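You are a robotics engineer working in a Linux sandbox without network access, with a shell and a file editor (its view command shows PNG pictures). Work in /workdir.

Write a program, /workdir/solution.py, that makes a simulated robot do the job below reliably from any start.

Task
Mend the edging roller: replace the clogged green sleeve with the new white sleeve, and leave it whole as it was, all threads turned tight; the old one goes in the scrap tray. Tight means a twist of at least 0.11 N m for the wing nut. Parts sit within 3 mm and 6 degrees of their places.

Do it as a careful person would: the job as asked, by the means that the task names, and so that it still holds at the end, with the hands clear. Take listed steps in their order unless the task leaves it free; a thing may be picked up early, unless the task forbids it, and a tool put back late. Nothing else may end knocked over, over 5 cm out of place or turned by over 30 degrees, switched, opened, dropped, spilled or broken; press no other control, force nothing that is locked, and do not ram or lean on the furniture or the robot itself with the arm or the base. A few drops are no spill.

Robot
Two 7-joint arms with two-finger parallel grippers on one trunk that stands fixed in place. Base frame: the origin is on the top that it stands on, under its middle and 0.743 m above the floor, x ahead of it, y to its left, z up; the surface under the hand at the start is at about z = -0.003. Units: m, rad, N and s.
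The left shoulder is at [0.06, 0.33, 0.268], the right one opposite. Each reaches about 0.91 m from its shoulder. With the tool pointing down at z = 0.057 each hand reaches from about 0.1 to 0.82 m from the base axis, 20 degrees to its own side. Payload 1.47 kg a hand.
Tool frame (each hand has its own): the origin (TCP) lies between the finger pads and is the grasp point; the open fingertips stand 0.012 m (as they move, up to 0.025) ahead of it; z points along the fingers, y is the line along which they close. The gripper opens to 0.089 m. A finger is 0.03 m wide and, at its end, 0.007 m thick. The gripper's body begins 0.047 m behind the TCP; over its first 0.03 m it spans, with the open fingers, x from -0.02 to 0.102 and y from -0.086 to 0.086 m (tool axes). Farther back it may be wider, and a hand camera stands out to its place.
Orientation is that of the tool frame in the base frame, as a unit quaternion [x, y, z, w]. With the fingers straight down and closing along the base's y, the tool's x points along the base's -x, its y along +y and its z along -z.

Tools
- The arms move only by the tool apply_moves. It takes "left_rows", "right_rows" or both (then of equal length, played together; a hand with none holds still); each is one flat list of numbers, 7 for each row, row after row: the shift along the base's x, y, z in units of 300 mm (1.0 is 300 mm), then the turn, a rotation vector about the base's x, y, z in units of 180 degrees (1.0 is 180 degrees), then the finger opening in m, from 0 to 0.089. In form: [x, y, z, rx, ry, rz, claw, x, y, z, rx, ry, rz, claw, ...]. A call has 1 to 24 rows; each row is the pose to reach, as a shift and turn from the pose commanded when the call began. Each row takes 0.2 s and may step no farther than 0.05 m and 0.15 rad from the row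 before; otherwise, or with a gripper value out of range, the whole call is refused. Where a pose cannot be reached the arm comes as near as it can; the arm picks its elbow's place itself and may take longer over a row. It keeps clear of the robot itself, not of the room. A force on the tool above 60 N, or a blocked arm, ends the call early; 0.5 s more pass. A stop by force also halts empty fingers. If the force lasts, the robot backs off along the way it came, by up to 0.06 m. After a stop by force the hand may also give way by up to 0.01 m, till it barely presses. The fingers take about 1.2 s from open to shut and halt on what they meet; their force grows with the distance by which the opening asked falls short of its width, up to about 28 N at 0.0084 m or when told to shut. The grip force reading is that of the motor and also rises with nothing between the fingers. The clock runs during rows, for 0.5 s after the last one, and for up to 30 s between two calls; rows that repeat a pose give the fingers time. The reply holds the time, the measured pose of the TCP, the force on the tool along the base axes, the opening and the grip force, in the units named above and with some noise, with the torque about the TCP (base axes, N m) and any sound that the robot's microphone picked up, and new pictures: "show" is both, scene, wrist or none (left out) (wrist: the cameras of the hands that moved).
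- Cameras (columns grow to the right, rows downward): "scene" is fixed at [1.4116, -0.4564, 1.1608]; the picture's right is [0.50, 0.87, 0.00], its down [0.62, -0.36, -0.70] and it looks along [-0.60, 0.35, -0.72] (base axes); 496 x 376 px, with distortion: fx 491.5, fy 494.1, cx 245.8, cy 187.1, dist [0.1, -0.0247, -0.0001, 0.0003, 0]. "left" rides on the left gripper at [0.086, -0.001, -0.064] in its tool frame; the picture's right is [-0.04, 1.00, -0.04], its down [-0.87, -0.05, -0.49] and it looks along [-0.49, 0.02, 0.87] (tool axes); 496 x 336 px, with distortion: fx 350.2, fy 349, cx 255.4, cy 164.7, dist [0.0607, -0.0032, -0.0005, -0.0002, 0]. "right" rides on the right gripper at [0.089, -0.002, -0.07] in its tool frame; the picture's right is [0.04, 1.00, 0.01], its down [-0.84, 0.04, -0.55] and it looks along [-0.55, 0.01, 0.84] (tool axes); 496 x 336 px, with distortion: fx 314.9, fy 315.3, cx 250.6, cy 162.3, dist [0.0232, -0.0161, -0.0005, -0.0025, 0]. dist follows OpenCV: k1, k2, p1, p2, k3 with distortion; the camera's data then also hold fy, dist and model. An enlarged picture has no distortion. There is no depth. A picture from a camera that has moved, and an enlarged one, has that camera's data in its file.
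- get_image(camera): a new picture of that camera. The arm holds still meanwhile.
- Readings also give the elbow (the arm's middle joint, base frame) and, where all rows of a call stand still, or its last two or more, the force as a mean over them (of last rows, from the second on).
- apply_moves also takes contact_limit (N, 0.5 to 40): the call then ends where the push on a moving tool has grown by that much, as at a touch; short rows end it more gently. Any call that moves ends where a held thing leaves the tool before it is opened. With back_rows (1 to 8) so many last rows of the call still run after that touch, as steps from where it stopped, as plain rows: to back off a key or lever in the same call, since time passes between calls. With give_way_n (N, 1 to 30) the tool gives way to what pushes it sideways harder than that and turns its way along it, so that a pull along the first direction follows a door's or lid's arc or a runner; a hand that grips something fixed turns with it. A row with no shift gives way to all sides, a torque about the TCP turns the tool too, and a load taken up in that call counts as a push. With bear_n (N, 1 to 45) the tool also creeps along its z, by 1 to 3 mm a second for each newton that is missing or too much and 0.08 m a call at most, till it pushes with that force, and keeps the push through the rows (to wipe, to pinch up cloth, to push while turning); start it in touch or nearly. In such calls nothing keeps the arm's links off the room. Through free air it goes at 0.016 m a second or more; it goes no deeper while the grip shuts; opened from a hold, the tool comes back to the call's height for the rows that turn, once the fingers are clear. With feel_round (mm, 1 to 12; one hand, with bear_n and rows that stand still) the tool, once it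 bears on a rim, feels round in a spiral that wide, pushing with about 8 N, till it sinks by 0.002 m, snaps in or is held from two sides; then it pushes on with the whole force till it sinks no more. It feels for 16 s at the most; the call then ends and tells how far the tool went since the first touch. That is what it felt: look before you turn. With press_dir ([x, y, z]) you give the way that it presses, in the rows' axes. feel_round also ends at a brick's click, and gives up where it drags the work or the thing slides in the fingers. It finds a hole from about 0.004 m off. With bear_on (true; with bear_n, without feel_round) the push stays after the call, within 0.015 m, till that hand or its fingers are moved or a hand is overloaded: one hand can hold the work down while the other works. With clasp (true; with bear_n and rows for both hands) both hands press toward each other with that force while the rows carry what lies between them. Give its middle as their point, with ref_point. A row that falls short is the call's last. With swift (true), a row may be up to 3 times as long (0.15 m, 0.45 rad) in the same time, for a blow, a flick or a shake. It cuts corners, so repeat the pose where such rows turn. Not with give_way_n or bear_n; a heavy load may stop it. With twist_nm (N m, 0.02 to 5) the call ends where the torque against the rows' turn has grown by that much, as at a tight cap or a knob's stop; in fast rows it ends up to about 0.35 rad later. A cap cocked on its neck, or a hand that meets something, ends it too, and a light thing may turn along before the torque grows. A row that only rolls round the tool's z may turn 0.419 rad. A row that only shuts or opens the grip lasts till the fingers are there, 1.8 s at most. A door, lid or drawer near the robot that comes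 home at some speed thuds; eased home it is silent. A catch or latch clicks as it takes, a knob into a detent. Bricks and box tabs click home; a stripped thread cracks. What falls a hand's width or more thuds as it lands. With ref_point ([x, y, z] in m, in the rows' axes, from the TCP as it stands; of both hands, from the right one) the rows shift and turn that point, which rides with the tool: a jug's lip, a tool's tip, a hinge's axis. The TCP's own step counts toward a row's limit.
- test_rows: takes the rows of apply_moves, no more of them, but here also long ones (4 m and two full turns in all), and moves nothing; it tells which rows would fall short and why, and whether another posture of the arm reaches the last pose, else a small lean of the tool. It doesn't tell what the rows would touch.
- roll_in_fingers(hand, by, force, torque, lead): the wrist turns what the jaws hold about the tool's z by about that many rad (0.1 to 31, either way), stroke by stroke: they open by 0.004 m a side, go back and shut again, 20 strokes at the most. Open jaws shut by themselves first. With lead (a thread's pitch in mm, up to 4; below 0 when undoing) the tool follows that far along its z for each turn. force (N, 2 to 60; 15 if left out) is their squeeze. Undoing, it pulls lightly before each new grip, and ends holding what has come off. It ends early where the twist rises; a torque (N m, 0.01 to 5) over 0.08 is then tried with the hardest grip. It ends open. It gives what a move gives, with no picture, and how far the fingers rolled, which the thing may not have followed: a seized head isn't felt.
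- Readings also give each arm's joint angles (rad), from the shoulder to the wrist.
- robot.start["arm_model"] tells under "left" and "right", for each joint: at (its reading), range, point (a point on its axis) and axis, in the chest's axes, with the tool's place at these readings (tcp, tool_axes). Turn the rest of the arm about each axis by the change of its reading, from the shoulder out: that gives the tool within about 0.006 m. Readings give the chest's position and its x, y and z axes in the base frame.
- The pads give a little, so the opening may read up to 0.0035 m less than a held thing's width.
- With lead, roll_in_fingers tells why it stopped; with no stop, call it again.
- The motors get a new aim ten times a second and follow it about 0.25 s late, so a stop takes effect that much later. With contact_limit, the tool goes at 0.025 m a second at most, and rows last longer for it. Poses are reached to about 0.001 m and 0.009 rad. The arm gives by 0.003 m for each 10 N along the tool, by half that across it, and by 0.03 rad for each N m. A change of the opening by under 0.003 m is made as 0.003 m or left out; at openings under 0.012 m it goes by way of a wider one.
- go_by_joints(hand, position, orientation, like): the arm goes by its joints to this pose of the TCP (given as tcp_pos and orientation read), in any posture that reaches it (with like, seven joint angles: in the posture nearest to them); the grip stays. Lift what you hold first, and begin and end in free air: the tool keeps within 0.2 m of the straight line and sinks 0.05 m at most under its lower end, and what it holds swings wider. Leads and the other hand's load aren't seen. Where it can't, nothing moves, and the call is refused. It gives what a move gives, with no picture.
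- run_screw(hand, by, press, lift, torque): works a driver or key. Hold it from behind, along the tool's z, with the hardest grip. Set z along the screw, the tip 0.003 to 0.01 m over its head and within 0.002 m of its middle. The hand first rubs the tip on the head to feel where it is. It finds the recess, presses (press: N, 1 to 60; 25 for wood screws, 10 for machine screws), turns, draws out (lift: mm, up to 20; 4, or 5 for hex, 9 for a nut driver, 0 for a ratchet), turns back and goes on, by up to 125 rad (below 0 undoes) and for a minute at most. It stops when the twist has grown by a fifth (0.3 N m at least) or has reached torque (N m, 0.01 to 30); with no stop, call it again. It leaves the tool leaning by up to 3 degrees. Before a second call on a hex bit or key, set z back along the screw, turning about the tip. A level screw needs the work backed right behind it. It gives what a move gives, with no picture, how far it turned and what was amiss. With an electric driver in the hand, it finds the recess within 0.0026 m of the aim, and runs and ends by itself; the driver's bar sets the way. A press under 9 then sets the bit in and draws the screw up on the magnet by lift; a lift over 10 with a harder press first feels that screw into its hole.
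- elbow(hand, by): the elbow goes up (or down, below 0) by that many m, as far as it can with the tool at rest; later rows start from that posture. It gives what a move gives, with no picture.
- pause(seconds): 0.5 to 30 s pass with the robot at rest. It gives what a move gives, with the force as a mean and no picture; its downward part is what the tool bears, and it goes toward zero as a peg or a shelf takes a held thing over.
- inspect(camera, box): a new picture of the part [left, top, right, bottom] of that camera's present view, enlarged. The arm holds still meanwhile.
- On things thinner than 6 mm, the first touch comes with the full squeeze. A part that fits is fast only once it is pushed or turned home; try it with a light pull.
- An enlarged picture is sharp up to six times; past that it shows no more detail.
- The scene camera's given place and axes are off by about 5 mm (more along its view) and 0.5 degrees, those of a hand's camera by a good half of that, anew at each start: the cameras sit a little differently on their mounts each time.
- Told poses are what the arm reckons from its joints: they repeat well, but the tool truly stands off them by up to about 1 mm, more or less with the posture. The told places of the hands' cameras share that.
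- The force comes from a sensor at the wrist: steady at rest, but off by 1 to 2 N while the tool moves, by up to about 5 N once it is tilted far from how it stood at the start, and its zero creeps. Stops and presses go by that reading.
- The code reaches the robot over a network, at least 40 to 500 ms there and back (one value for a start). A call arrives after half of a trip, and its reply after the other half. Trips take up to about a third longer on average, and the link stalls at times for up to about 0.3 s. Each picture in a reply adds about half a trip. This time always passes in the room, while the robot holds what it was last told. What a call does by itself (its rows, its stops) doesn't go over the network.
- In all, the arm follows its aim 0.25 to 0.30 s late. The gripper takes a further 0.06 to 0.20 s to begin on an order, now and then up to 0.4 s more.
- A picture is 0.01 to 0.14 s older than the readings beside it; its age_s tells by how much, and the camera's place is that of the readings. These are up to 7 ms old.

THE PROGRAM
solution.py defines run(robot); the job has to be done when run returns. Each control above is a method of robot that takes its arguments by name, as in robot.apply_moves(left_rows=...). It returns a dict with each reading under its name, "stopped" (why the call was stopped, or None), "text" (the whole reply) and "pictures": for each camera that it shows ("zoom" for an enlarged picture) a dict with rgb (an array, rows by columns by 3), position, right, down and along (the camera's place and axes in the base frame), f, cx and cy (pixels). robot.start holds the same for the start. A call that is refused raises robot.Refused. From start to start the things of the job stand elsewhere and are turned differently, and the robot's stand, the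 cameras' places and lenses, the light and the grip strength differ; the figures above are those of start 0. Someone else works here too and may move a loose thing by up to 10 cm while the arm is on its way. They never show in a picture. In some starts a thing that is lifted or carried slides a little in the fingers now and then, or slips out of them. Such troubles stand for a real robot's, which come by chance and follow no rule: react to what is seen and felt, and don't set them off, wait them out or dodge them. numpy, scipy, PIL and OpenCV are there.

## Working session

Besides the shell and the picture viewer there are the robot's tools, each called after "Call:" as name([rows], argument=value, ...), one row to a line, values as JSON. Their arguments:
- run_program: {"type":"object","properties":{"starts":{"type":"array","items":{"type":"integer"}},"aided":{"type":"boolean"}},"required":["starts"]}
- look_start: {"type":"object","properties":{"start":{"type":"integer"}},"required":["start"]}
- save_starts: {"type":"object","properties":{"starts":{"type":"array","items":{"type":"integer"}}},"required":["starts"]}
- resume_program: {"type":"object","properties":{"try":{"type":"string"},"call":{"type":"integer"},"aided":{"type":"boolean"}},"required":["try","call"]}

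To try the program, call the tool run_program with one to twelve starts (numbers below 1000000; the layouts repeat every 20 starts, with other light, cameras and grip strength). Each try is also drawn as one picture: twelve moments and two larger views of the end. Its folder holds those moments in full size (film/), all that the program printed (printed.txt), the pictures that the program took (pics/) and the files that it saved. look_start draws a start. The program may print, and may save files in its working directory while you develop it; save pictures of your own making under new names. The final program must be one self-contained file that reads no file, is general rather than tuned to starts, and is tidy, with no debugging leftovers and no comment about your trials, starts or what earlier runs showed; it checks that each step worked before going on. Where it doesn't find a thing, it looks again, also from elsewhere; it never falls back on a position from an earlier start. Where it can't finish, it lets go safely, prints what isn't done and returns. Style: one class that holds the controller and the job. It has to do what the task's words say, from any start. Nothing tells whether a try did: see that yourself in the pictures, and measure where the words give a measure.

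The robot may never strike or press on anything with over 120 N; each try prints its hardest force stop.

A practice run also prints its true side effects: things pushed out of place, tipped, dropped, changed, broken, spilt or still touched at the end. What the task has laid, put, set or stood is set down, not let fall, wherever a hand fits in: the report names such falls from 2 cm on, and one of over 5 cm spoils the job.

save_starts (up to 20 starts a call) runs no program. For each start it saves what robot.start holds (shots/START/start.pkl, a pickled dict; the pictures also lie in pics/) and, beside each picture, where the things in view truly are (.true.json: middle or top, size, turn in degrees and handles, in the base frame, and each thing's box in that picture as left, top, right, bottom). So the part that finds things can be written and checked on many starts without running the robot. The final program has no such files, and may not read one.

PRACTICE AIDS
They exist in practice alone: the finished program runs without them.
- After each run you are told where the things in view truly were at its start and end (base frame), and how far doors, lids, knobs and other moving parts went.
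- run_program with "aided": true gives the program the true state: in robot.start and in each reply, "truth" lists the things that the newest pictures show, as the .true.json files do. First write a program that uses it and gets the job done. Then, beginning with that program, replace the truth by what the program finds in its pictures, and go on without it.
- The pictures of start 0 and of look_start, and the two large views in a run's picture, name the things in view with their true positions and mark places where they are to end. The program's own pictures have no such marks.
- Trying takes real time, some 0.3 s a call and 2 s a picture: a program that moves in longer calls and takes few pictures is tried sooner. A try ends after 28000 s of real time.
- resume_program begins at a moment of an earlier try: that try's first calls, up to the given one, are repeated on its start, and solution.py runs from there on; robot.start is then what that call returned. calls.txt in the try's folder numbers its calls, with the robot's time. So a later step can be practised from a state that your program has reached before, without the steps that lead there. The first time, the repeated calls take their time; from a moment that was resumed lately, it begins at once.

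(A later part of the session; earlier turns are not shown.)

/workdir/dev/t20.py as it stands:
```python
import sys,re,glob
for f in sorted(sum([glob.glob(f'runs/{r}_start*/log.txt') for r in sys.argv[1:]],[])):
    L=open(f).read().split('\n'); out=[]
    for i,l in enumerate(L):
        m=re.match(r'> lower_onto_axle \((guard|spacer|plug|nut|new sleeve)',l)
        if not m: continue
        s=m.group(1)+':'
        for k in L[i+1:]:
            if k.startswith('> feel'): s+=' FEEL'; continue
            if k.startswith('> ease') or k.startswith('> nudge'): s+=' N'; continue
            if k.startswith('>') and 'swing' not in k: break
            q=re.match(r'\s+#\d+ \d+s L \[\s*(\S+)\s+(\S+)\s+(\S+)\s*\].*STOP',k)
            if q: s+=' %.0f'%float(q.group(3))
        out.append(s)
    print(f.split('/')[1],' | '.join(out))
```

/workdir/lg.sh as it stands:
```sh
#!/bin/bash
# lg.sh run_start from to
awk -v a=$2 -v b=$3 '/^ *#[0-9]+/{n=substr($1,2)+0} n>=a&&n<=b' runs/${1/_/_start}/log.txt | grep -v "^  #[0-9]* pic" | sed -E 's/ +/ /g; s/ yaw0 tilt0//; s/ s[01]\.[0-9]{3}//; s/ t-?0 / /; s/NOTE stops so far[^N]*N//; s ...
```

Call:
run_program(starts=[100,101,102,103,104,105,106,107,108,109,110,111], aided=true)

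```text
start 100: the program ran to its end; ended at 737 s after 361 calls; force stops 0; side effects: none; picture: runs/015_start100/film.png
truly, at the start (base frame, m): new white sleeve middle [0.406, 0.105, 0.056], turned 150.0 degrees; grey inner hub middle [0.438, -0.009, 0.049], turned -4.0 degrees; black end plug middle [0.438, -0.009, 0.148], turned -4.0 degrees; yellow edge guard middle [0.438, -0.009, 0.166], turned -4.0 degrees; brass spacer middle [0.438, -0.009, 0.178], turned -4.0 degrees; wing nut middle [0.438, -0.009, 0.196], turned 153.0 degrees; clogged green sleeve middle [0.438, -0.009, 0.097], turned -4.0 degrees; roller scrap top [0.781, -0.034, 0.007], turned -4.0 degrees
truly, at the end (base frame, m): new white sleeve middle [0.437, -0.008, 0.097], turned 151.0 degrees; grey inner hub middle [0.437, -0.009, 0.049], turned -3.0 degrees; black end plug middle [0.437, -0.008, 0.148], turned 86.0 degrees; yellow edge guard middle [0.437, -0.009, 0.166], turned -96.0 degrees; brass spacer middle [0.437, -0.009, 0.178], turned 125.0 degrees; wing nut middle [0.438, -0.009, 0.194], turned 4.0 degrees; clogged green sleeve middle [0.77, -0.048, 0.06], turned -22.0 degrees; roller scrap top [0.781, -0.034, 0.007], turned -4.0 degrees
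calls 361 pics 68 real 1631 cpu 14

start 101: the program ran to its end; ended at 455 s after 247 calls; force stops 1, the hardest at 60 N; side effects: none; picture: runs/015_start101/film.png
truly, at the start (base frame, m): new white sleeve middle [0.388, 0.12, 0.05], turned 138.0 degrees; black end plug middle [0.527, -0.012, 0.134], turned -5.0 degrees; yellow edge guard middle [0.527, -0.012, 0.152], turned -5.0 degrees; brass spacer middle [0.527, -0.012, 0.162], turned -5.0 degrees; wing nut middle [0.527, -0.012, 0.177], turned -5.0 degrees; clogged green sleeve middle [0.527, -0.012, 0.088], turned -5.0 degrees; roller scrap top [0.856, -0.042, 0.005], turned -5.0 degrees; repair board middle [0.558, -0.015, -0.002], turned -5.0 degrees
truly, at the end (base frame, m): new white sleeve middle [0.527, -0.012, 0.088], turned 140.0 degrees; black end plug middle [0.527, -0.012, 0.136], turned -110.0 degrees; yellow edge guard middle [0.369, -0.098, 0.007], turned -10.0 degrees; brass spacer middle [0.429, -0.104, 0.005], turned 127.0 degrees; wing nut middle [0.489, -0.109, 0.011], turned 93.0 degrees; clogged green sleeve middle [0.845, -0.061, 0.054], turned -20.0 degrees; roller scrap top [0.856, -0.042, 0.005], turned -5.0 degrees; repair board middle [0.558, -0.015, -0.002], turned -5.0 degrees; clamped roller frame middle [0.625, -0.022, 0.09], turned -6.0 degrees; scrap tray middle [0.856, -0.042, 0.017], turned -5.0 degrees
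#241 the left hand was stopped on its way
KeyError: 'plug'
calls 247 pics 52 real 930 cpu 11

start 102: the program ran to its end; ended at 1832 s after 1468 calls; force stops 0; side effects: none; picture: runs/015_start102/film.png
truly, at the start (base frame, m): new white sleeve middle [0.273, 0.141, 0.055], turned 131.0 degrees; yellow edge guard middle [0.381, 0.025, 0.157], turned 5.0 degrees; brass spacer middle [0.381, 0.025, 0.168], turned 5.0 degrees; wing nut middle [0.381, 0.025, 0.183], turned 5.0 degrees; clogged green sleeve middle [0.381, 0.025, 0.093], turned 5.0 degrees; roller scrap top [0.706, 0.056, 0.01], turned 5.0 degrees; clamped roller frame middle [0.48, 0.035, 0.095], turned 5.0 degrees; repair board middle [0.415, 0.029, 0.003], turned 5.0 degrees
truly, at the end (base frame, m): new white sleeve middle [0.381, 0.025, 0.093], turned 131.0 degrees; black end plug middle [0.124, 0.089, 0.017], turned 106.0 degrees; yellow edge guard middle [0.224, -0.079, 0.012], turned 12.0 degrees; brass spacer middle [0.284, -0.078, 0.01], turned -24.0 degrees; wing nut middle [0.344, -0.076, 0.016], turned 83.0 degrees; clogged green sleeve middle [0.691, 0.038, 0.059], turned -11.0 degrees; roller scrap top [0.706, 0.057, 0.01], turned 5.0 degrees; clamped roller frame middle [0.48, 0.035, 0.095], turned 5.0 degrees; repair board middle [0.415, 0.029, 0.003], turned 5.0 degrees
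#237 the plug has been moved
#330 the plug is nowhere to be seen
#422 the plug is nowhere to be seen
#517 the plug is nowhere to be seen
#612 the plug is nowhere to be seen
#707 the plug is nowhere to be seen
#802 the plug is nowhere to be seen
#897 the plug is nowhere to be seen
#992 the plug is nowhere to be seen
#1087 the plug is nowhere to be seen
#1182 the plug is nowhere to be seen
#1277 the plug is nowhere to be seen
#1372 the plug is nowhere to be seen
#1467 the plug is nowhere to be seen
Stopped, as the plug is nowhere to be seen. Not done: fit the plug, fit the guard, fit the spacer, fit the nut, tighten and check the nut.
calls 1468 pics 1019 real 2620 cpu 94

start 103: the program ran to its end; ended at 699 s after 367 calls; force stops 0; side effects: none; picture: runs/015_start103/film.png
truly, at the start (base frame, m): new white sleeve middle [0.294, 0.042, 0.044], turned -135.0 degrees; yellow edge guard middle [0.428, 0.029, 0.141], turned 3.0 degrees; brass spacer middle [0.428, 0.029, 0.151], turned 3.0 degrees; wing nut middle [0.428, 0.029, 0.165], turned 3.0 degrees; clogged green sleeve middle [0.428, 0.029, 0.079], turned 3.0 degrees; roller scrap top [0.749, 0.044, 0.001], turned 3.0 degrees; clamped roller frame middle [0.522, 0.033, 0.081], turned 3.0 degrees; repair board middle [0.457, 0.03, -0.006], turned 3.0 degrees; leaflet middle [0.755, 0.331, 0.123], turned 5.0 degrees
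truly, at the end (base frame, m): new white sleeve middle [0.427, 0.029, 0.079], turned -139.0 degrees; yellow edge guard middle [0.428, 0.029, 0.141], turned -88.0 degrees; brass spacer middle [0.427, 0.029, 0.15], turned -27.0 degrees; wing nut middle [0.428, 0.029, 0.165], turned 87.0 degrees; clogged green sleeve middle [0.738, 0.022, 0.048], turned -14.0 degrees; roller scrap top [0.749, 0.043, 0.001], turned 3.0 degrees; repair board middle [0.457, 0.03, -0.006], turned 3.0 degrees; clamped roller frame middle [0.522, 0.033, 0.081], turned 3.0 degrees
calls 367 pics 63 real 1689 cpu 14

start 104: the program ran to its end; ended at 710 s after 367 calls; force stops 0; side effects: none; picture: runs/015_start104/film.png
truly, at the start (base frame, m): new white sleeve middle [0.38, 0.166, 0.052], turned -70.0 degrees; yellow edge guard middle [0.45, 0.043, 0.147], turned 1.0 degrees; brass spacer middle [0.45, 0.043, 0.157], turned 1.0 degrees; wing nut middle [0.45, 0.043, 0.173], turned 50.0 degrees; clogged green sleeve middle [0.45, 0.043, 0.087], turned 1.0 degrees; roller scrap top [0.767, 0.05, 0.009], turned 1.0 degrees; repair board middle [0.478, 0.044, 0.002], turned 1.0 degrees; clamped roller frame middle [0.543, 0.045, 0.089], turned 1.0 degrees
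truly, at the end (base frame, m): new white sleeve middle [0.45, 0.043, 0.087], turned -70.0 degrees; black end plug middle [0.45, 0.043, 0.131], turned -91.0 degrees; yellow edge guard middle [0.45, 0.044, 0.147], turned 2.0 degrees; brass spacer middle [0.45, 0.044, 0.157], turned -43.0 degrees; wing nut middle [0.45, 0.044, 0.172], turned 6.0 degrees; clogged green sleeve middle [0.765, 0.03, 0.056], turned -15.0 degrees; roller scrap top [0.767, 0.05, 0.009], turned 1.0 degrees; repair board middle [0.478, 0.044, 0.002], turned 1.0 degrees; clamped roller frame middle [0.543, 0.045, 0.089], turned 1.0 degrees
calls 367 pics 64 real 1715 cpu 14

start 105: the program ran to its end; ended at 855 s after 401 calls; force stops 0; side effects: none; picture: runs/015_start105/film.png
truly, at the start (base frame, m): new white sleeve middle [0.252, 0.027, 0.051], turned -175.0 degrees; black end plug middle [0.413, -0.002, 0.132], turned 2.0 degrees; yellow edge guard middle [0.413, -0.002, 0.149], turned 2.0 degrees; brass spacer middle [0.413, -0.002, 0.159], turned 2.0 degrees; wing nut middle [0.413, -0.002, 0.175], turned 180.0 degrees; clogged green sleeve middle [0.413, -0.002, 0.087], turned 2.0 degrees; roller scrap top [0.743, 0.009, 0.008], turned 2.0 degrees; clamped roller frame middle [0.507, 0.001, 0.089], turned 2.0 degrees; repair board middle [0.439, -0.001, 0.001], turned 2.0 degrees; leaflet middle [0.719, 0.277, 0.131], turned 5.0 degrees
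truly, at the end (base frame, m): new white sleeve middle [0.413, -0.001, 0.087], turned -49.0 degrees; black end plug middle [0.413, -0.001, 0.132], turned -5.0 degrees; yellow edge guard middle [0.412, -0.002, 0.149], turned 141.0 degrees; brass spacer middle [0.413, -0.002, 0.159], turned -30.0 degrees; wing nut middle [0.413, -0.002, 0.174], turned 57.0 degrees; clogged green sleeve middle [0.735, -0.011, 0.056], turned -11.0 degrees; roller scrap top [0.744, 0.008, 0.008], turned 2.0 degrees
#213 the new sleeve does not go onto the axle
calls 401 pics 70 real 2301 cpu 15

start 106: the program ran to its end; ended at 1037 s after 492 calls; force stops 0; side effects: none; picture: runs/015_start106/film.png
truly, at the start (base frame, m): new white sleeve middle [0.352, 0.025, 0.055], turned -31.0 degrees; grey inner hub middle [0.488, -0.016, 0.048], turned -2.0 degrees; black end plug middle [0.488, -0.016, 0.141], turned -2.0 degrees; yellow edge guard middle [0.488, -0.016, 0.159], turned -2.0 degrees; brass spacer middle [0.488, -0.016, 0.17], turned -2.0 degrees; wing nut middle [0.488, -0.016, 0.188], turned 51.0 degrees; clogged green sleeve middle [0.488, -0.016, 0.093], turned -2.0 degrees; roller scrap top [0.826, -0.025, 0.008], turned -2.0 degrees; repair board middle [0.521, -0.016, 0.001], turned -2.0 degrees; clamped roller frame middle [0.59, -0.018, 0.095], turned -2.0 degrees
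truly, at the end (base frame, m): new white sleeve middle [0.475, -0.007, 0.093], turned -32.0 degrees; grey inner hub middle [0.476, -0.007, 0.048], turned -2.0 degrees; black end plug middle [0.475, -0.007, 0.141], turned -92.0 degrees; yellow edge guard middle [0.475, -0.007, 0.159], turned -47.0 degrees; brass spacer middle [0.475, -0.007, 0.17], turned 128.0 degrees; wing nut middle [0.476, -0.007, 0.186], turned 60.0 degrees; clogged green sleeve middle [0.804, -0.032, 0.059], turned -13.0 degrees; roller scrap top [0.814, -0.021, 0.008], turned -2.0 degrees
#243 the guard has been moved
#331 the nut does not go onto the axle
#378 the nut does not go onto the axle
calls 492 pics 84 real 2498 cpu 18

start 107: the program ran to its end; ended at 750 s after 358 calls; force stops 0; side effects: none; picture: runs/015_start107/film.png
truly, at the start (base frame, m): new white sleeve middle [0.329, 0.144, 0.044], turned 171.0 degrees; black end plug middle [0.48, 0.028, 0.125], turned 4.0 degrees; yellow edge guard middle [0.48, 0.028, 0.142], turned 4.0 degrees; brass spacer middle [0.48, 0.028, 0.152], turned 4.0 degrees; wing nut middle [0.48, 0.028, 0.168], turned -18.0 degrees; clogged green sleeve middle [0.48, 0.028, 0.08], turned 4.0 degrees; roller scrap top [0.811, 0.049, 0.0], turned 4.0 degrees; repair board middle [0.507, 0.029, -0.007], turned 4.0 degrees; clamped roller frame middle [0.575, 0.034, 0.082], turned 4.0 degrees
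truly, at the end (base frame, m): new white sleeve middle [0.479, 0.028, 0.08], turned 171.0 degrees; black end plug middle [0.479, 0.028, 0.125], turned -86.0 degrees; yellow edge guard middle [0.48, 0.028, 0.142], turned 7.0 degrees; brass spacer middle [0.48, 0.028, 0.152], turned -39.0 degrees; wing nut middle [0.479, 0.028, 0.167], turned 25.0 degrees; clogged green sleeve middle [0.807, 0.036, 0.048], turned -9.0 degrees; roller scrap top [0.811, 0.049, 0.0], turned 4.0 degrees
calls 358 pics 67 real 1736 cpu 14

start 108: the program ran to its end; ended at 721 s after 361 calls; force stops 0; side effects: none; picture: runs/015_start108/film.png
truly, at the start (base frame, m): new white sleeve middle [0.357, 0.114, 0.055], turned -15.0 degrees; yellow edge guard middle [0.429, 0.018, 0.163], turned 2.0 degrees; brass spacer middle [0.429, 0.018, 0.174], turned 2.0 degrees; wing nut middle [0.429, 0.018, 0.191], turned 22.0 degrees; clogged green sleeve middle [0.429, 0.018, 0.094], turned 2.0 degrees; roller scrap top [0.763, 0.031, 0.006], turned 2.0 degrees; repair board middle [0.467, 0.02, -0.001], turned 2.0 degrees; clamped roller frame middle [0.533, 0.022, 0.097], turned 2.0 degrees
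truly, at the end (base frame, m): new white sleeve middle [0.428, 0.018, 0.094], turned -16.0 degrees; yellow edge guard middle [0.429, 0.018, 0.163], turned -18.0 degrees; brass spacer middle [0.429, 0.018, 0.174], turned -42.0 degrees; wing nut middle [0.428, 0.018, 0.19], turned 59.0 degrees; clogged green sleeve middle [0.753, 0.011, 0.058], turned -14.0 degrees; roller scrap top [0.763, 0.031, 0.006], turned 2.0 degrees; repair board middle [0.467, 0.02, -0.001], turned 2.0 degrees
calls 361 pics 64 real 1660 cpu 15

start 109: the program ran to its end; ended at 767 s after 405 calls; force stops 0; side effects: none; picture: runs/015_start109/film.png
truly, at the start (base frame, m): new white sleeve middle [0.441, 0.084, 0.055], turned -31.0 degrees; grey inner hub middle [0.508, -0.041, 0.048], turned -4.0 degrees; black end plug middle [0.508, -0.041, 0.143], turned -4.0 degrees; yellow edge guard middle [0.508, -0.041, 0.161], turned -4.0 degrees; brass spacer middle [0.508, -0.041, 0.171], turned -4.0 degrees; wing nut middle [0.508, -0.041, 0.188], turned -50.0 degrees; clogged green sleeve middle [0.508, -0.041, 0.094], turned -4.0 degrees; roller scrap top [0.842, -0.062, 0.008], turned -4.0 degrees
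truly, at the end (base frame, m): new white sleeve middle [0.508, -0.04, 0.094], turned -32.0 degrees; grey inner hub middle [0.508, -0.04, 0.048], turned -4.0 degrees; black end plug middle [0.508, -0.04, 0.143], turned 84.0 degrees; yellow edge guard middle [0.507, -0.04, 0.16], turned 30.0 degrees; brass spacer middle [0.508, -0.04, 0.171], turned -47.0 degrees; wing nut middle [0.508, -0.04, 0.188], turned 146.0 degrees; clogged green sleeve middle [0.829, -0.08, 0.059], turned -17.0 degrees; roller scrap top [0.842, -0.062, 0.008], turned -4.0 degrees
calls 405 pics 73 real 1766 cpu 14

start 110: the program ran to its end; ended at 761 s after 381 calls; force stops 0; side effects: none; picture: runs/015_start110/film.png
truly, at the start (base frame, m): new white sleeve middle [0.292, 0.072, 0.049], turned -44.0 degrees; black end plug middle [0.4, 0.025, 0.136], turned 5.0 degrees; yellow edge guard middle [0.4, 0.025, 0.154], turned 5.0 degrees; brass spacer middle [0.4, 0.025, 0.165], turned 5.0 degrees; wing nut middle [0.4, 0.025, 0.183], turned 169.0 degrees; clogged green sleeve middle [0.4, 0.025, 0.088], turned 5.0 degrees; roller scrap top [0.733, 0.052, 0.002], turned 5.0 degrees; repair board middle [0.435, 0.028, -0.005], turned 5.0 degrees; clamped roller frame middle [0.502, 0.033, 0.09], turned 5.0 degrees
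truly, at the end (base frame, m): new white sleeve middle [0.4, 0.025, 0.088], turned -44.0 degrees; yellow edge guard middle [0.4, 0.024, 0.154], turned 5.0 degrees; brass spacer middle [0.4, 0.024, 0.165], turned -33.0 degrees; wing nut middle [0.4, 0.025, 0.181], turned 91.0 degrees; clogged green sleeve middle [0.728, 0.033, 0.053], turned -12.0 degrees; roller scrap top [0.734, 0.052, 0.002], turned 5.0 degrees; clamped roller frame middle [0.502, 0.033, 0.09], turned 5.0 degrees; repair board middle [0.435, 0.028, -0.005], turned 5.0 degrees
calls 381 pics 64 real 1753 cpu 14

start 111: the program ran to its end; ended at 887 s after 394 calls; force stops 0; side effects: none; picture: runs/015_start111/film.png
truly, at the start (base frame, m): new white sleeve middle [0.351, 0.087, 0.051], turned 164.0 degrees; black end plug middle [0.426, -0.016, 0.138], turned -7.0 degrees; yellow edge guard middle [0.426, -0.016, 0.156], turned -7.0 degrees; brass spacer middle [0.426, -0.016, 0.166], turned -7.0 degrees; wing nut middle [0.426, -0.016, 0.182], turned -7.0 degrees; clogged green sleeve middle [0.426, -0.016, 0.089], turned -7.0 degrees; roller scrap top [0.762, -0.055, 0.004], turned -7.0 degrees; repair board middle [0.459, -0.02, -0.003], turned -7.0 degrees; clamped roller frame middle [0.527, -0.028, 0.092], turned -7.0 degrees
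truly, at the end (base frame, m): new white sleeve middle [0.426, -0.016, 0.089], turned 163.0 degrees; black end plug middle [0.426, -0.016, 0.138], turned -79.0 degrees; yellow edge guard middle [0.426, -0.016, 0.156], turned -56.0 degrees; brass spacer middle [0.426, -0.016, 0.166], turned 123.0 degrees; wing nut middle [0.426, -0.016, 0.182], turned 153.0 degrees; clogged green sleeve middle [0.75, -0.069, 0.055], turned -29.0 degrees; roller scrap top [0.762, -0.055, 0.004], turned -7.0 degrees
calls 394 pics 64 real 2035 cpu 14
```

```bash
cd /workdir && ./lg.sh 015_101 228 250 200; tail -12 runs/015_start101/log.txt | cut -c1-150; echo ======; ./lg.sh 015_105 198 222 150
```

```text
 #228 422s L [299.9 -92.6 237.8] az-150 F [0.3 1.2 0.3] Tz -0.01 gap 88.8 
 = sight (plug [300. -92.1 11.7]) -> at[300.4 -92.6 0.4] yaw-1 tilt0 q0.86 sc0.74 0.66
 #230 424s L [300.8 -92.5 237.8] az-164 F [0.3 1.2 0.3] Tz -0.01 gap 68.0 
 #231 425s L [300.3 -92.6 89.4] az-164 F [0.3 0.9 0.2] Tz -0.01 gap 68.0 
 = sight (plug [300.4 -92.6 11.7]) -> at[299.7 -92.6 0.4] yaw-3 tilt0 q0.89 sc0.70 0.69
 #233 426s L [299.7 -93.3 69.7] az-164 F [0.6 1. 0.6] Tz -0.01 gap 68.0 
 #234 428s L [299.9 -92.8 39.4] az-164 F [0.3 1.1 0.3] Tz -0.01 gap 68.0 
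 = sight (plug [299.7 -92.6 11.7]) -> at[299.8 -92.5 0.4] yaw-0 tilt0 q0.86 sc0.68 0.61
 #236 430s L [300. -93.2 39.8] az-164 F [0.3 1.2 0.4] Tz -0.01 gap 45.1 
> lower_onto_axle (plug 0.1374)
 #237 434s L [528.3 -11.4 240.8] az-164 F [0.6 1.1 0.4] Tz -0.02 gap 45.1 
 TRUE plug [528. -12. 202.] yaw -112.0 tilt 0
 #238 435s L [528.5 -11.8 232.9] az-164 F [0.4 1. 0.3] Tz -0.01 gap 45.1 
 TRUE plug [528. -12. 194.] yaw -112.0 tilt 0
 #239 439s L [527.9 -12. 201.3] az-164 F [0.2 1.2 0.3] Tz 0.01 gap 45.1 STOP
 TRUE plug [527. -12. 162.] yaw -112.0 tilt 0
 #240 443s L [528.2 -12.2 161.6] az-164 F [-2.7 3.5 7.8] Tz 0.0 gap 45.1 
 TRUE plug [527. -12. 123.] yaw -112.0 tilt 0
 #241 444s L [527.4 -11. 161. ] az-164 F [ 0.4 0.6 -0.1] Tz -0.01 gap 64.5 STOP  : the force on the tool passed its limit at 60 N (the readings are from after the stop)
 TRUE plug [527. -12. 124.] yaw -110.0 tilt 1
FAIL #241 lower_onto_axle the left hand was stopped on its way
> free_left_hand ()
 #242 446s L [527.1 -11.9 240.4] az-164 F [0.5 1. 0.1] Tz -0.01 gap 65.5 
 #243 449s L [350.3 270. 349.3] az-156 F [0.6 1.3 0.3] Tz -0.01 gap 65.5 
> put_on (plug)
> check_stack ()
 #244 452s L [528. -11.9 238.2] az-126 F [0.4 1.1 0.2] Tz -0.01 gap 69.5 
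 #246 455s L [528. -12.4 237.8] az54 F [0.4 1. 0.3] Tz -0.01 gap 69.5 
 refine new sleeve at[527.6 -12.3 0.3] q0.49 0.42
> pick_up (plug)
> find (plug)
Traceback (most recent call last):
 File "solution.py", line 1214, in run
 try: job.run()
 ~~~~~~~^^
 File "solution.py", line 1141, in run
 self.next_step()
 ~~~~~~~~~~~~~~^^
 File "solution.py", line 1123, in next_step
 self.put_on(MENDED[len(self.stack)])
 ~~~~~~~~~~~^^^^^^^^^^^^^^^^^^^^^^^^^
 File "solution.py", line 1193, in _w
 try: r=g(self,*a,**k)
 ~^^^^^^^^^^^^^
 File "solution.py", line 1011, in put_on
 self.pick_up(name)
 ~~~~~~~~~~~~^^^^^^
 File "solution.py", line 1193, in _w
 try: r=g(self,*a,**k)
 ~^^^^^^^^^^^^^
 File "solution.py", line 815, in pick_up
 pose = self.find(name)
 File "solution.py", line 1193, in _w
 try: r=g(self,*a,**k)
 ~^^^^^^^^^^^^^
 File "solution.py", line 782, in find
 last = self.loose[name]["origin"]
 ~~~~~~~~~~^^^^^^
KeyError: 'plug'

    try: r=g(self,*a,**k)
           ~^^^^^^^^^^^^^
  File "solution.py", line 815, in pick_up
    pose = self.find(name)
  File "solution.py", line 1193, in _w
    try: r=g(self,*a,**k)
           ~^^^^^^^^^^^^^
  File "solution.py", line 782, in find
    last = self.loose[name]["origin"]
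           ~~~~~~~~~~^^^^^^
KeyError: 'plug'

======
 #198 380s L [413.7 -2.3 145.6] az-151 F [-0.7 -0.7 0.9] Tz -0.02 gap 49.8 STOP
 TRUE new sleeve [414. -2. 40.] yaw -176.0 tilt 0
 #199 382s L [413.7 -2.4 145.6] az-151 F [-0.5 -0.5 0.8] Tz -0.02 gap 49.8 STOP
> feel_for_hole (1)
 #200 399s L [413.9 -2.8 145.6] az-151 F [-1.4 0.5 6.9] Tz -0.03 gap 49.8 NOTE the left tool went since the first touch: [0.0001, -0.0003, 0.0]
 #201 400s L [413.9 -2.8 145.6] az-151 F [-1.4 0.4 6.9] Tz -0.02 gap 49.8 
 #202 402s L [413.4 -2.4 145.5] az-151 F [-0.4 -0.6 0.3] Tz 0.0 gap 49.8 STOP
> feel_for_hole (1)
 #203 419s L [414.1 -2.3 145.5] az-151 F [-1.5 0.1 8. ] Tz -0.02 gap 49.8 NOTE the left tool went since the first touch: [0.0005, -0.0001, 0.0]
 #204 420s L [414. -2.3 145.5] az-151 F [-1. -0.1 7.8] Tz -0.01 gap 49.8 
 #205 422s L [413.6 -2. 145.4] az-151 F [ 0. -0.9 0.5] Tz 0.0 gap 49.8 STOP
> feel_for_hole (1)
 #206 439s L [413.8 -2.2 145.4] az-151 F [-0.9 -0.7 7.6] Tz -0.03 gap 49.8 NOTE the left tool went since the first touch: [0.0004, 0.0001, 0.0]
 #207 440s L [414.4 -2.2 145.5] az-151 F [-1. -0.9 8.3] Tz -0.04 gap 49.8 
 #208 441s L [413.6 -1.7 145.5] az-151 F [ 0.1 -1.1 0.4] Tz -0.01 gap 49.8 STOP
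> feel_for_hole (1)
 #209 459s L [413.7 -1.6 145.4] az-151 F [ 0.1 -0.9 7.5] Tz -0.03 gap 49.8 NOTE the left tool went since the first touch: [0.0001, -0.0003, -0.0001]
 #210 460s L [413.7 -1.6 145.4] az-151 F [ 0.1 -0.9 7.4] Tz -0.03 gap 49.8 
 #211 461s L [413.8 -1.2 145.4] az-151 F [ 0.4 -2.3 -0.3] Tz 0.0 gap 49.8 STOP
> feel_for_hole (1)
 #212 479s L [414. -1.3 145.4] az-151 F [-1.2 -1.1 9.7] Tz -0.04 gap 49.8 NOTE the left tool went since the first touch: [0.0001, 0.0004, 0.0]
 #213 480s L [413.9 -2. 145.5] az-151 F [-1. -1.3 8.4] Tz 0.01 gap 49.8 
FAIL #213 lower_onto_axle the new sleeve does not go onto the axle
> free_left_hand ()
> lift_clear (left)
 #214 484s L [412.7 -0.9 213.2] az-151 F [ 2.2 -3.4 -0.9] Tz 0.0 gap 49.8 
 TRUE new sleeve [413. 0. 107.] yaw -176.0 tilt 0
 #215 487s L [412.6 -1.1 285.9] az-151 F [ 0. -1.3 -0.4] Tz -0.01 gap 49.8 
 TRUE new sleeve [412. 0. 180.] yaw -176.0 tilt 1
> park (left)
 = free_spot (left new sleeve) -> ([350.1 96. 4.5] -1.763) 
 #216 490s L [348.8 97. 292. ] az-101 F [ 0.3 -1.4 0.1] Tz -0.01 gap 49.8 NOTE heard: thud
 TRUE new sleeve [348. 97. 186.] yaw -126.0 tilt 1
 #217 492s L [349.3 96.7 142.9] az-101 F [-0.3 -1.1 -0.2] Tz 0.0 gap 49.8 
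 TRUE new sleeve [348. 97. 37.] yaw -126.0 tilt 1
 #218 495s L [349.5 96.3 117.1] az-101 F [ 0. -1.3 0.1] Tz 0.0 gap 49.8 
 TRUE new sleeve [349. 97. 11.] yaw -126.0 tilt 1
 #219 497s L [349.7 96.2 110.2] az-101 F [ 0.2 -1.1 0.5] Tz 0.0 gap 49.8 STOP
 TRUE new sleeve [349. 96. 4.] yaw -126.0 tilt 1
 #220 498s L [349.7 96.2 110.2] az-101 F [ 0.1 -1.2 0. ] Tz -0.01 gap 69.9 
 #221 499s L [349.4 96.5 149.9] az-101 F [ 0. -1.2 0.5] Tz -0.01 gap 69.9 
 #222 501s L [349.2 96.9 230.3] az-101 F [ 0.1 -1.3 -0.1] Tz -0.01 gap 69.9 
```

```bash
cd /workdir && ./lg.sh 015_102 228 262 150 | grep -v "None 0.[01]"; python3 dev/t20.py 015
```

```text
 #228 516s L [380.7 24.9 243.8] az47 F [-0.2 -0.6 1.1] Tz 0.0 gap 70.6 
 refine new sleeve at[381.1 24.9 5.4] q0.71 0.55
> pick_up (plug)
> find (plug)
 #230 521s L [188.1 120.4 243.5] az-148 F [-0.5 -0.8 1.3] Tz 0.01 gap 88.9 
> swing (left [188.1 120.5 294. ] -2.593 0 (1.768 -1.002 -0.543 2.639 -0.454 1.443))
 #231 522s L [188.4 120.4 294.2] az-148 F [-0.3 -0.9 0.8] Tz 0.0 gap 88.9 J [ 1.7 -1. -0.5 2.5 -0.4 1.5 -1.1]
> swing (left [188.1 120.5 294. ] -2.593 0 None)
 #232 524s L [187.9 120.4 294.1] az-149 F [-0.5 -0.8 1.4] Tz 0.0 gap 88.9 J [ 1. -0.8 0. 2.5 0. 1.4 -1.6]
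 #233 526s L [188.1 120.5 243.8] az-149 F [-0.5 -0.7 1.1] Tz 0.0 gap 88.9 
 = sight (plug [188.1 120.5 16.8]) -> at[187.9 120.9 5.4] yaw-1 tilt0 q0.98 sc0.80 0.72
 #235 528s L [188.1 120.5 243.6] az-152 F [-0.2 -0.7 1.3] Tz 0.0 gap 68.8 
 #236 530s L [187.9 121. 94.6] az-152 F [-0.5 -0.7 1.3] Tz 0.0 gap 68.8 
 TRUE plug [186. 119. 6.] yaw 104.0 tilt 0
FAIL #237 pick_up the plug has been moved
> free_left_hand ()
 #238 533s L [187.7 121.6 174.7] az-152 F [-0.4 -0.5 0.8] Tz -0.01 gap 68.8 
 #239 536s L [350.2 270.5 350.1] az-152 F [-0.5 -0.8 1. ] Tz 0.0 gap 68.8 
> swing (left [350. 270. 400.] -2.649 0 (0.92 -0.723 -0.468 2.225 -0.304 1.581))
 #240 538s L [349.8 270. 399.7] az-152 F [-0.3 -1. 0.8] Tz 0.0 gap 68.8 J [ 0.8 -0.6 -0.4 2.1 -0.2 1.7 -2.2]
> swing (left [350. 270. 400.] -2.649 0 None)
 #241 540s L [349.7 270.2 399.2] az-152 F [-0.6 -1. 0.7] Tz 0.0 gap 68.8 J [ 0.4 -0.6 -0.1 2.1 -0.1 1.7 -2.4]
 #242 541s L [349.7 270.2 350.1] az-152 F [-0.3 -0.8 1.3] Tz 0.0 gap 68.8 
> put_on (plug)
> check_stack ()
 #243 544s L [380.6 24.7 243.8] az-134 F [-0.5 -0.9 1.2] Tz 0.0 gap 68.8 
 #245 548s L [380.7 24.9 244. ] az47 F [-0.4 -0.8 1.1] Tz 0.0 gap 68.8 
 refine new sleeve at[381. 25.1 5.4] q0.73 0.55
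> pick_up (plug)
> find (plug)
 #247 553s L [187.9 120.8 243.7] az-149 F [-0.4 -0.8 1.3] Tz 0.0 gap 88.9 
> search (plug [187.9 120.9 5.4])
 #249 556s L [250.6 120.9 343.9] az-92 F [-0.3 -1. 1.2] Tz -0.01 gap 88.9 
 TRUE plug [124. 89. 6.] yaw 106.0 tilt 0
015_start100 new sleeve: 152 | plug: 176 | guard: 192 | spacer: 201 | nut: 229
015_start101 new sleeve: 139 | plug: 201 161
015_start102 new sleeve: 146
015_start103 new sleeve: 132 | plug: 161 | guard: 166 | spacer: 174 | nut: 202 198
015_start104 new sleeve: 138 | plug: 158 | guard: 188 | spacer: 180 | nut: 205
015_start105 new sleeve: 156 146 146 FEEL 146 FEEL 145 FEEL 146 FEEL 145 FEEL | new sleeve: 139 | plug: 161 | guard: 173 | spacer: 181 | nut: 209
015_start106 new sleeve: 147 | plug: 181 | guard: 185 | spacer: 192 | nut: 225 225 FEEL 225 225 FEEL 225 225 FEEL 225 225 FEEL 225 225 FEEL 224 224 FEEL 224 | nut: 223 223 FEEL 223 223 FEEL 223 223 FEEL 223 223 FEEL 222 222 FEEL 222 222 FEEL 222 | nut: 220
015_start107 new sleeve: 132 | plug: 154 | guard: 166 | spacer: 181 | nut: 200
015_start108 new sleeve: 149 | plug: 180 | guard: 187 | spacer: 196 | nut: 223
015_start109 new sleeve: 148 | plug: 171 | guard: 185 | spacer: 194 | nut: 223
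015_start110 new sleeve: 142 | plug: 205 164 | guard: 198 179 | spacer: 188 | nut: 216
015_start111 new sleeve: 144 | plug: 166 | guard: 180 | spacer: 189 | nut: 218
```

```bash
cd /workdir && ./lg.sh 015_106 284 336 170 | grep -v sight; ./lg.sh 015_106 345 362 170 | grep -v sight;  ./lg.sh 015_106 385 412 170 | grep -v sight
```

```text
 #285 557s L [ 385.1 -112.1 61.5] az-178 F [-0.1 0.4 0.2] Tz 0.0 gap 42.3 
 #286 559s L [ 385.2 -111.7 31.5] az-178 F [ 0.5 -0.4 0.1] Tz 0.0 gap 42.3 
 #288 561s L [ 384.9 -111.4 31.1] az-178 F [0.1 0.2 0.2] Tz 0.01 gap 17.9 
> lower_onto_axle (spacer 0.1685)
 #289 564s L [487.9 -14.8 246.5] az-178 F [0.1 0.1 0.2] Tz 0.0 gap 17.9 
 TRUE spacer [488. -14. 219.] yaw 129.0 tilt 0
 #290 565s L [488. -15.2 229. ] az-178 F [-0.1 0. 0.3] Tz 0.0 gap 17.9 
 TRUE spacer [488. -15. 202.] yaw 129.0 tilt 0
 #291 569s L [487.9 -15.6 191.9] az-178 F [-0.1 -0.2 1. ] Tz 0.0 gap 17.9 STOP
 TRUE spacer [488. -15. 165.] yaw 129.0 tilt 0
 #292 571s L [487.9 -15.5 191.9] az-178 F [-0.4 0.1 0.7] Tz 0.0 gap 38.1 
 #293 572s L [487.3 -15.1 217.6] az-178 F [ 0.3 -0.2 0. ] Tz 0.0 gap 38.4 
> put_on (nut)
> check_stack ()
 #294 574s L [487.6 -15.2 246.8] az-129 F [0.6 0.1 0. ] Tz 0.0 gap 70.3 
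 #296 578s L [487.7 -15.2 246.8] az51 F [-0.1 0. -0.1] Tz 0.0 gap 70.0 
 refine spacer at[487.7 -15.4 4.4] q0.74 0.6
 #298 580s L [487.7 -15.2 246.9] az51 F [0.2 0.3 0.1] Tz 0.0 gap 0.0 
 #299 582s L [487.7 -15.2 228.9] az51 F [0.4 0.1 0. ] Tz 0.0 gap 0.0 
 #300 585s L [488.1 -15.5 210.9] az51 F [-0.4 0.1 0.8] Tz 0.01 gap 0.0 STOP
 #301 586s L [487.5 -14.8 223.1] az51 F [ 0.1 -0.3 0.1] Tz 0.0 gap 0.0 
 = touch_down (0.1867) -> 0.1866 
> pick_up (nut)
> find (nut)
 #302 590s L [ 434.9 -113.6 247. ] az-140 F [-0.1 0.2 -0.1] Tz 0.0 gap 88.8 
 #304 593s L [ 435. -113.5 246.7] az-91 F [ 0. -0.3 0.2] Tz 0.0 gap 27.7 
 #305 595s L [ 434.8 -113.8 92.6] az-91 F [-0.2 -0.2 0.2] Tz 0.0 gap 27.7 
 #307 597s L [ 435. -114. 72.4] az-91 F [0.3 0.2 0.4] Tz 0.0 gap 27.7 
 #308 599s L [ 434.7 -114.2 42.5] az-91 F [-0.1 -0.2 0.3] Tz 0.01 gap 27.7 
 #310 601s L [ 434.7 -114.2 42.8] az-91 F [-0.2 0. 0.3] Tz 0.01 gap 3.1 
> lower_onto_axle (nut 0.1846)
 #311 605s L [487.4 -15.3 248.9] az41 F [-0.3 -0.5 -0.2] Tz 0.0 gap 3.1 
 TRUE nut [487. -15. 206.] yaw 41.0 tilt 0
 #312 606s L [487.5 -15.2 240.5] az41 F [0.1 0.3 0.4] Tz 0.01 gap 3.1 
 TRUE nut [488. -15. 198.] yaw 41.0 tilt 0
 #313 608s L [488.1 -15.1 224.8] az41 F [ 0.4 -0.2 1. ] Tz 0.01 gap 3.1 STOP
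 TRUE nut [488. -15. 182.] yaw 41.0 tilt 0
 #314 610s L [488.1 -15.1 224.8] az41 F [0.2 0.1 1.2] Tz 0.01 gap 3.1 STOP
> feel_for_hole (3)
 #315 615s L [486.1 -13.6 224.7] az41 F [-3.5 2.7 2.5] Tz -0.01 gap 3.1 STOP NOTE the left tool went since the first touch: [-0.0018, 0.0016, 0.0] : it sank and bears aga
 TRUE nut [486. -14. 182.] yaw 41.0 tilt 0
 TRUE spacer [486. -14. 165.] yaw 129.0 tilt 0
 TRUE guard [486. -14. 153.] yaw -46.0 tilt 0
 TRUE plug [486. -14. 130.] yaw -91.0 tilt 0
 TRUE new sleeve [486. -14. 42.] yaw -32.0 tilt 0
 TRUE hub [486. -14. 38.] yaw -2.0 tilt 0
 TRUE old sleeve [814. -36. 8.] yaw -12.0 tilt 0
 TRUE tray [824. -25. 4.] yaw -2.0 tilt 0
 TRUE frame [588. -17. 4.] yaw -2.0 tilt 0
 #316 616s L [486.2 -13.8 224.7] az41 F [-1.2 1.8 1.4] Tz 0.0 gap 3.1 
 #317 618s L [486.1 -13.8 224.7] az41 F [0.5 0.4 0.6] Tz 0.0 gap 3.1 STOP
> feel_for_hole (3)
 #318 624s L [483.6 -13. 224.6] az41 F [-4.2 3.7 2.5] Tz 0.01 gap 3.1 STOP NOTE the left tool went since the first touch: [-0.0025, 0.0009, -0.0001] : it sank and bears a
 TRUE nut [484. -13. 182.] yaw 41.0 tilt 0
 TRUE spacer [484. -13. 165.] yaw 129.0 tilt 0
 TRUE guard [484. -14. 153.] yaw -46.0 tilt 0
 TRUE plug [484. -13. 130.] yaw -91.0 tilt 0
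 TRUE new sleeve [484. -14. 42.] yaw -32.0 tilt 0
 TRUE hub [484. -13. 38.] yaw -2.0 tilt 0
 TRUE old sleeve [812. -35. 8.] yaw -12.0 tilt 0
 TRUE tray [822. -24. 4.] yaw -2.0 tilt 0
 TRUE frame [586. -16. 4.] yaw -2.0 tilt 0
 #319 625s L [483.8 -13.3 224.6] az41 F [-1.2 -0.4 0.7] Tz 0.03 gap 3.1 
 #320 626s L [483.7 -13.3 224.6] az41 F [-0.6 -0.8 0.6] Tz 0.01 gap 3.1 STOP
> feel_for_hole (3)
 #321 632s L [482.6 -12.2 224.6] az41 t1 F [-3.4 1.2 1.2] Tz 0.01 gap 3.1 STOP NOTE the left tool went since the first touch: [-0.0015, 0.0011, 0.0] : it sank and bears a
 #322 633s L [482.9 -12.5 224.6] az41 t1 F [-0.6 -0.4 0.1] Tz 0.0 gap 3.1 
 #323 635s L [482.9 -12.6 224.6] az41 t1 F [-0.2 -0.3 0.7] Tz 0.0 gap 3.1 STOP
> feel_for_hole (3)
 #324 640s L [480.8 -11.1 224.6] az41 t1 F [-4.4 3.3 2.2] Tz 0.0 gap 3.1 STOP NOTE the left tool went since the first touch: [-0.0021, 0.0017, 0.0] : it sank and bears ag
 TRUE nut [481. -11. 182.] yaw 41.0 tilt 0
 TRUE spacer [481. -11. 165.] yaw 129.0 tilt 0
 TRUE guard [481. -11. 153.] yaw -47.0 tilt 0
 TRUE plug [481. -11. 130.] yaw -92.0 tilt 0
 TRUE new sleeve [481. -11. 42.] yaw -32.0 tilt 0
 TRUE hub [481. -11. 38.] yaw -2.0 tilt 0
 TRUE old sleeve [809. -34. 8.] yaw -12.0 tilt 0
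 TRUE tray [819. -23. 4.] yaw -2.0 tilt 0
 TRUE frame [583. -14. 4.] yaw -2.0 tilt 0
 #325 641s L [481. -11.4 224.6] az42 t1 F [-2.2 2.8 1.5] Tz 0.0 gap 3.1 
 #326 643s L [481. -11.3 224.6] az42 t1 F [-0.4 0.6 0.6] Tz 0.01 gap 3.1 STOP
> feel_for_hole (3)
 #327 648s L [480.1 -10.5 224.4] az42 t1 F [-2. 1.2 1.1] Tz 0.01 gap 3.1 STOP NOTE the left tool went since the first touch: [-0.0011, 0.0008, -0.0001] : it sank and bear
 #328 649s L [480.4 -10.9 224.4] az42 t1 F [ 0.3 -0.4 0. ] Tz 0.0 gap 3.1 
 #329 651s L [480.4 -10.9 224.4] az42 t1 F [ 0. -0.2 0.8] Tz 0.0 gap 3.1 STOP
> feel_for_hole (3)
 #330 656s L [479.1 -10. 224.3] az42 t1 F [-2.6 2.5 2.2] Tz -0.01 gap 3.1 STOP NOTE the left tool went since the first touch: [-0.0014, 0.0009, 0.0] : it sank and bears a
 TRUE spacer [479. -10. 165.] yaw 129.0 tilt 0
 TRUE guard [479. -10. 153.] yaw -47.0 tilt 0
 TRUE plug [479. -10. 130.] yaw -92.0 tilt 0
 TRUE new sleeve [479. -10. 42.] yaw -32.0 tilt 0
 TRUE hub [479. -10. 38.] yaw -2.0 tilt 0
 TRUE tray [817. -22. 4.] yaw -2.0 tilt 0
 TRUE frame [581. -13. 4.] yaw -2.0 tilt 0
 #331 657s L [479.3 -10.2 224.3] az42 t1 F [0.1 0.2 0.1] Tz 0.01 gap 3.1 
FAIL #331 lower_onto_axle the nut does not go onto the axle
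> free_left_hand ()
> lift_clear (left)
 #332 658s L [479.5 -9.6 243.5] az42 t1 F [ 0. -0.2 0.1] Tz 0.0 gap 3.1 
 TRUE nut [480. -9. 202.] yaw 42.0 tilt 0
> park (left)
 = free_spot (left nut) -> ([ 434.3 -113.5 4.3] -1.593) 
 #333 664s L [ 435. -114. 249.5] az-91 t1 F [-0.3 0.3 0.6] Tz 0.01 gap 3.1 
 TRUE nut [ 435. -115. 207.] yaw -91.0 tilt 0
 #334 666s L [ 434.8 -113.3 83.7] az-91 t2 F [ 0.2 -0.5 0.6] Tz 0.01 gap 3.1 
 TRUE nut [ 435. -114. 42.] yaw -91.0 tilt 0
 #335 669s L [ 434.9 -113.4 57.7] az-91 t1 F [ 0.2 -0.2 0.1] Tz 0.0 gap 3.1 
 TRUE nut [ 435. -114. 16.] yaw -91.0 tilt 0
 #336 672s L [ 435. -114.2 46.1] az-91 t1 F [-0.2 -0.2 0.4] Tz 0.0 gap 3.1 STOP
 TRUE nut [ 435. -115. 4.] yaw -91.0 tilt 0
 #345 688s L [479.4 -9.8 246.3] az51 F [-0.4 -0.1 0.6] Tz 0.0 gap 7.6 
 #346 690s L [479.5 -10.1 229.3] az51 F [-0.1 0. 0.5] Tz 0.0 gap 0.0 
 #347 694s L [478.9 -9.6 210.7] az51 F [-0.3 0.5 1.1] Tz 0.01 gap 0.0 STOP
 #348 694s L [479.4 -10.1 223. ] az51 F [-0.6 0.1 0.6] Tz 0.01 gap 0.0 
 = touch_down (0.1867) -> 0.1859 
> pick_up (nut)
> find (nut)
 #349 698s L [ 434.4 -113.9 246.8] az-140 F [ 0. -0.1 0.4] Tz 0.0 gap 88.8 
 #351 701s L [ 435.1 -114.4 246.8] az-90 F [ 0.2 -0.3 0.8] Tz 0.0 gap 26.9 
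 #352 704s L [ 434.6 -114.4 92.6] az-90 F [-0.6 0.1 0.4] Tz 0.0 gap 26.9 
 #354 705s L [ 435.8 -115.6 73.2] az-90 F [-0.1 -0.3 0.6] Tz 0.0 gap 26.9 
 #355 707s L [ 435.4 -115.3 42.4] az-90 F [-0.2 0. 0.8] Tz 0.0 gap 26.9 
 #357 709s L [ 435.3 -115.3 42.3] az-90 F [-0.4 -0.2 0.6] Tz 0.01 gap 3.1 
> lower_onto_axle (nut 0.1839)
 #358 713s L [480.1 -10.1 248.9] az41 F [ 0.4 -0.1 0. ] Tz 0.0 gap 3.1 
 TRUE nut [480. -10. 208.] yaw 41.0 tilt 0
 #359 714s L [479.7 -9.5 240.2] az41 F [-0.1 0.1 0.6] Tz 0.0 gap 3.1 
 TRUE nut [479. -10. 200.] yaw 41.0 tilt 0
 #360 717s L [479.9 -9.2 222.6] az41 F [0.7 0.1 0.9] Tz 0.0 gap 3.1 STOP
 TRUE nut [480. -10. 182.] yaw 41.0 tilt 0
 #361 718s L [479.9 -9.2 222.6] az41 F [0.3 0.1 1. ] Tz 0.0 gap 3.1 STOP
> feel_for_hole (3)
 #362 724s L [479. -8.7 222.6] az41 F [-0.7 0.8 0.8] Tz 0.0 gap 3.1 STOP NOTE the left tool went since the first touch: [-0.0008, 0.0006, 0.0] : it sank and bears again, 
 TRUE old sleeve [807. -33. 8.] yaw -13.0 tilt 0
 #385 785s L [ 425.8 -108.1 86.7] az-91 t1 F [0.1 0.1 0. ] Tz 0.0 gap 22.7 
 #386 786s L [ 425.4 -106.4 166.1] az-91 t1 F [ 0.1 -0.7 0.2] Tz 0.0 gap 22.7 
 #387 790s L [350.1 269.8 350.1] az-91 F [-0.4 -0.1 0.1] Tz 0.0 gap 22.7 
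> put_on (nut)
> check_stack ()
 #388 794s L [479.5 -10. 247. ] az-129 F [ 0. -0.3 0.2] Tz 0.0 gap 69.7 
 #390 796s L [479.6 -9.5 246.9] az51 F [ 0.1 -0.2 0.5] Tz 0.0 gap 69.7 
 refine spacer at[475.5 -7.1 4.4] q0.77 0.63
 #392 799s L [475.5 -7.1 246.8] az51 F [ 0.1 -0.2 0.1] Tz 0.01 gap 0.3 
 #393 800s L [475.6 -7.2 229.2] az51 F [ 0.3 -0.4 0.6] Tz 0.0 gap 0.0 
 #394 804s L [475.5 -7.7 211. ] az51 F [-0.5 0.1 0.6] Tz 0.0 gap 0.0 STOP
 #395 804s L [474.9 -7.2 222.9] az51 F [-0.2 -0.2 0.4] Tz 0.0 gap 0.0 
 = touch_down (0.1867) -> 0.1867 
> pick_up (nut)
> find (nut)
 #396 808s L [ 425.8 -108.1 247.1] az-140 F [0.1 0.1 0.3] Tz 0.01 gap 88.8 
> swing (left [ 425.8 -107.8 296.7] -2.446 0 (0.367 0.396 0.63 1.55 -0.241 1.278))
 #397 809s L [ 425.6 -107.7 296.3] az-140 F [ 0.1 -0.3 0.5] Tz 0.0 gap 88.8 J [ 0.4 0.4 0.5 1.4 -0.2 1.4 -1.4]
> swing (left [ 425.8 -107.8 296.7] -2.446 0 None)
 #398 811s L [ 425.4 -108.1 297.1] az-140 F [ 0.1 -0.2 0. ] Tz 0.0 gap 88.8 J [ 0.8 0.3 0. 1.4 -0. 1.4 -1.6]
 #399 812s L [ 425.6 -107.7 246.3] az-140 F [ 0.2 -0.8 0.7] Tz 0.01 gap 88.8 
 #401 815s L [ 425.7 -107.6 246.3] az-91 F [ 0. -0.5 0. ] Tz 0.01 gap 26.9 
 #402 817s L [ 425.8 -107.6 92. ] az-91 F [-0.1 0.4 0.3] Tz 0.01 gap 26.9 
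 #404 819s L [ 426. -108.6 72.9] az-91 F [-0.5 0.2 0.5] Tz 0.0 gap 26.9 
 #405 821s L [ 425.8 -107.7 42.1] az-91 F [-0.1 0.1 0.4] Tz 0.01 gap 26.9 
 #407 823s L [ 425.8 -107.6 42.2] az-91 F [-0.5 -0.2 0.6] Tz 0.01 gap 3.1 
> lower_onto_axle (nut 0.1847)
 #408 827s L [475.5 -7.2 248.4] az41 F [-0.1 -0.1 0.4] Tz 0.0 gap 3.1 
 TRUE nut [476. -7. 210.] yaw 41.0 tilt 0
 #409 828s L [475.3 -8. 239.5] az41 F [0.1 0.1 0.2] Tz 0.01 gap 3.1 
 TRUE nut [476. -7. 201.] yaw 41.0 tilt 0
 #410 830s L [475.5 -7.2 220.5] az41 F [-0.3 0. 0.8] Tz 0.01 gap 3.1 STOP
 TRUE nut [476. -7. 182.] yaw 41.0 tilt 0
 #411 832s L [475.3 -7.1 221. ] az41 F [-0.2 0.1 0.5] Tz 0.01 gap 22.7 
 #412 833s L [475.6 -7.1 245.9] az41 F [-0.4 0.2 -0.4] Tz 0.01 gap 22.7 
> tighten_nut ()
> grip_nut ()
> check_stack ()
```

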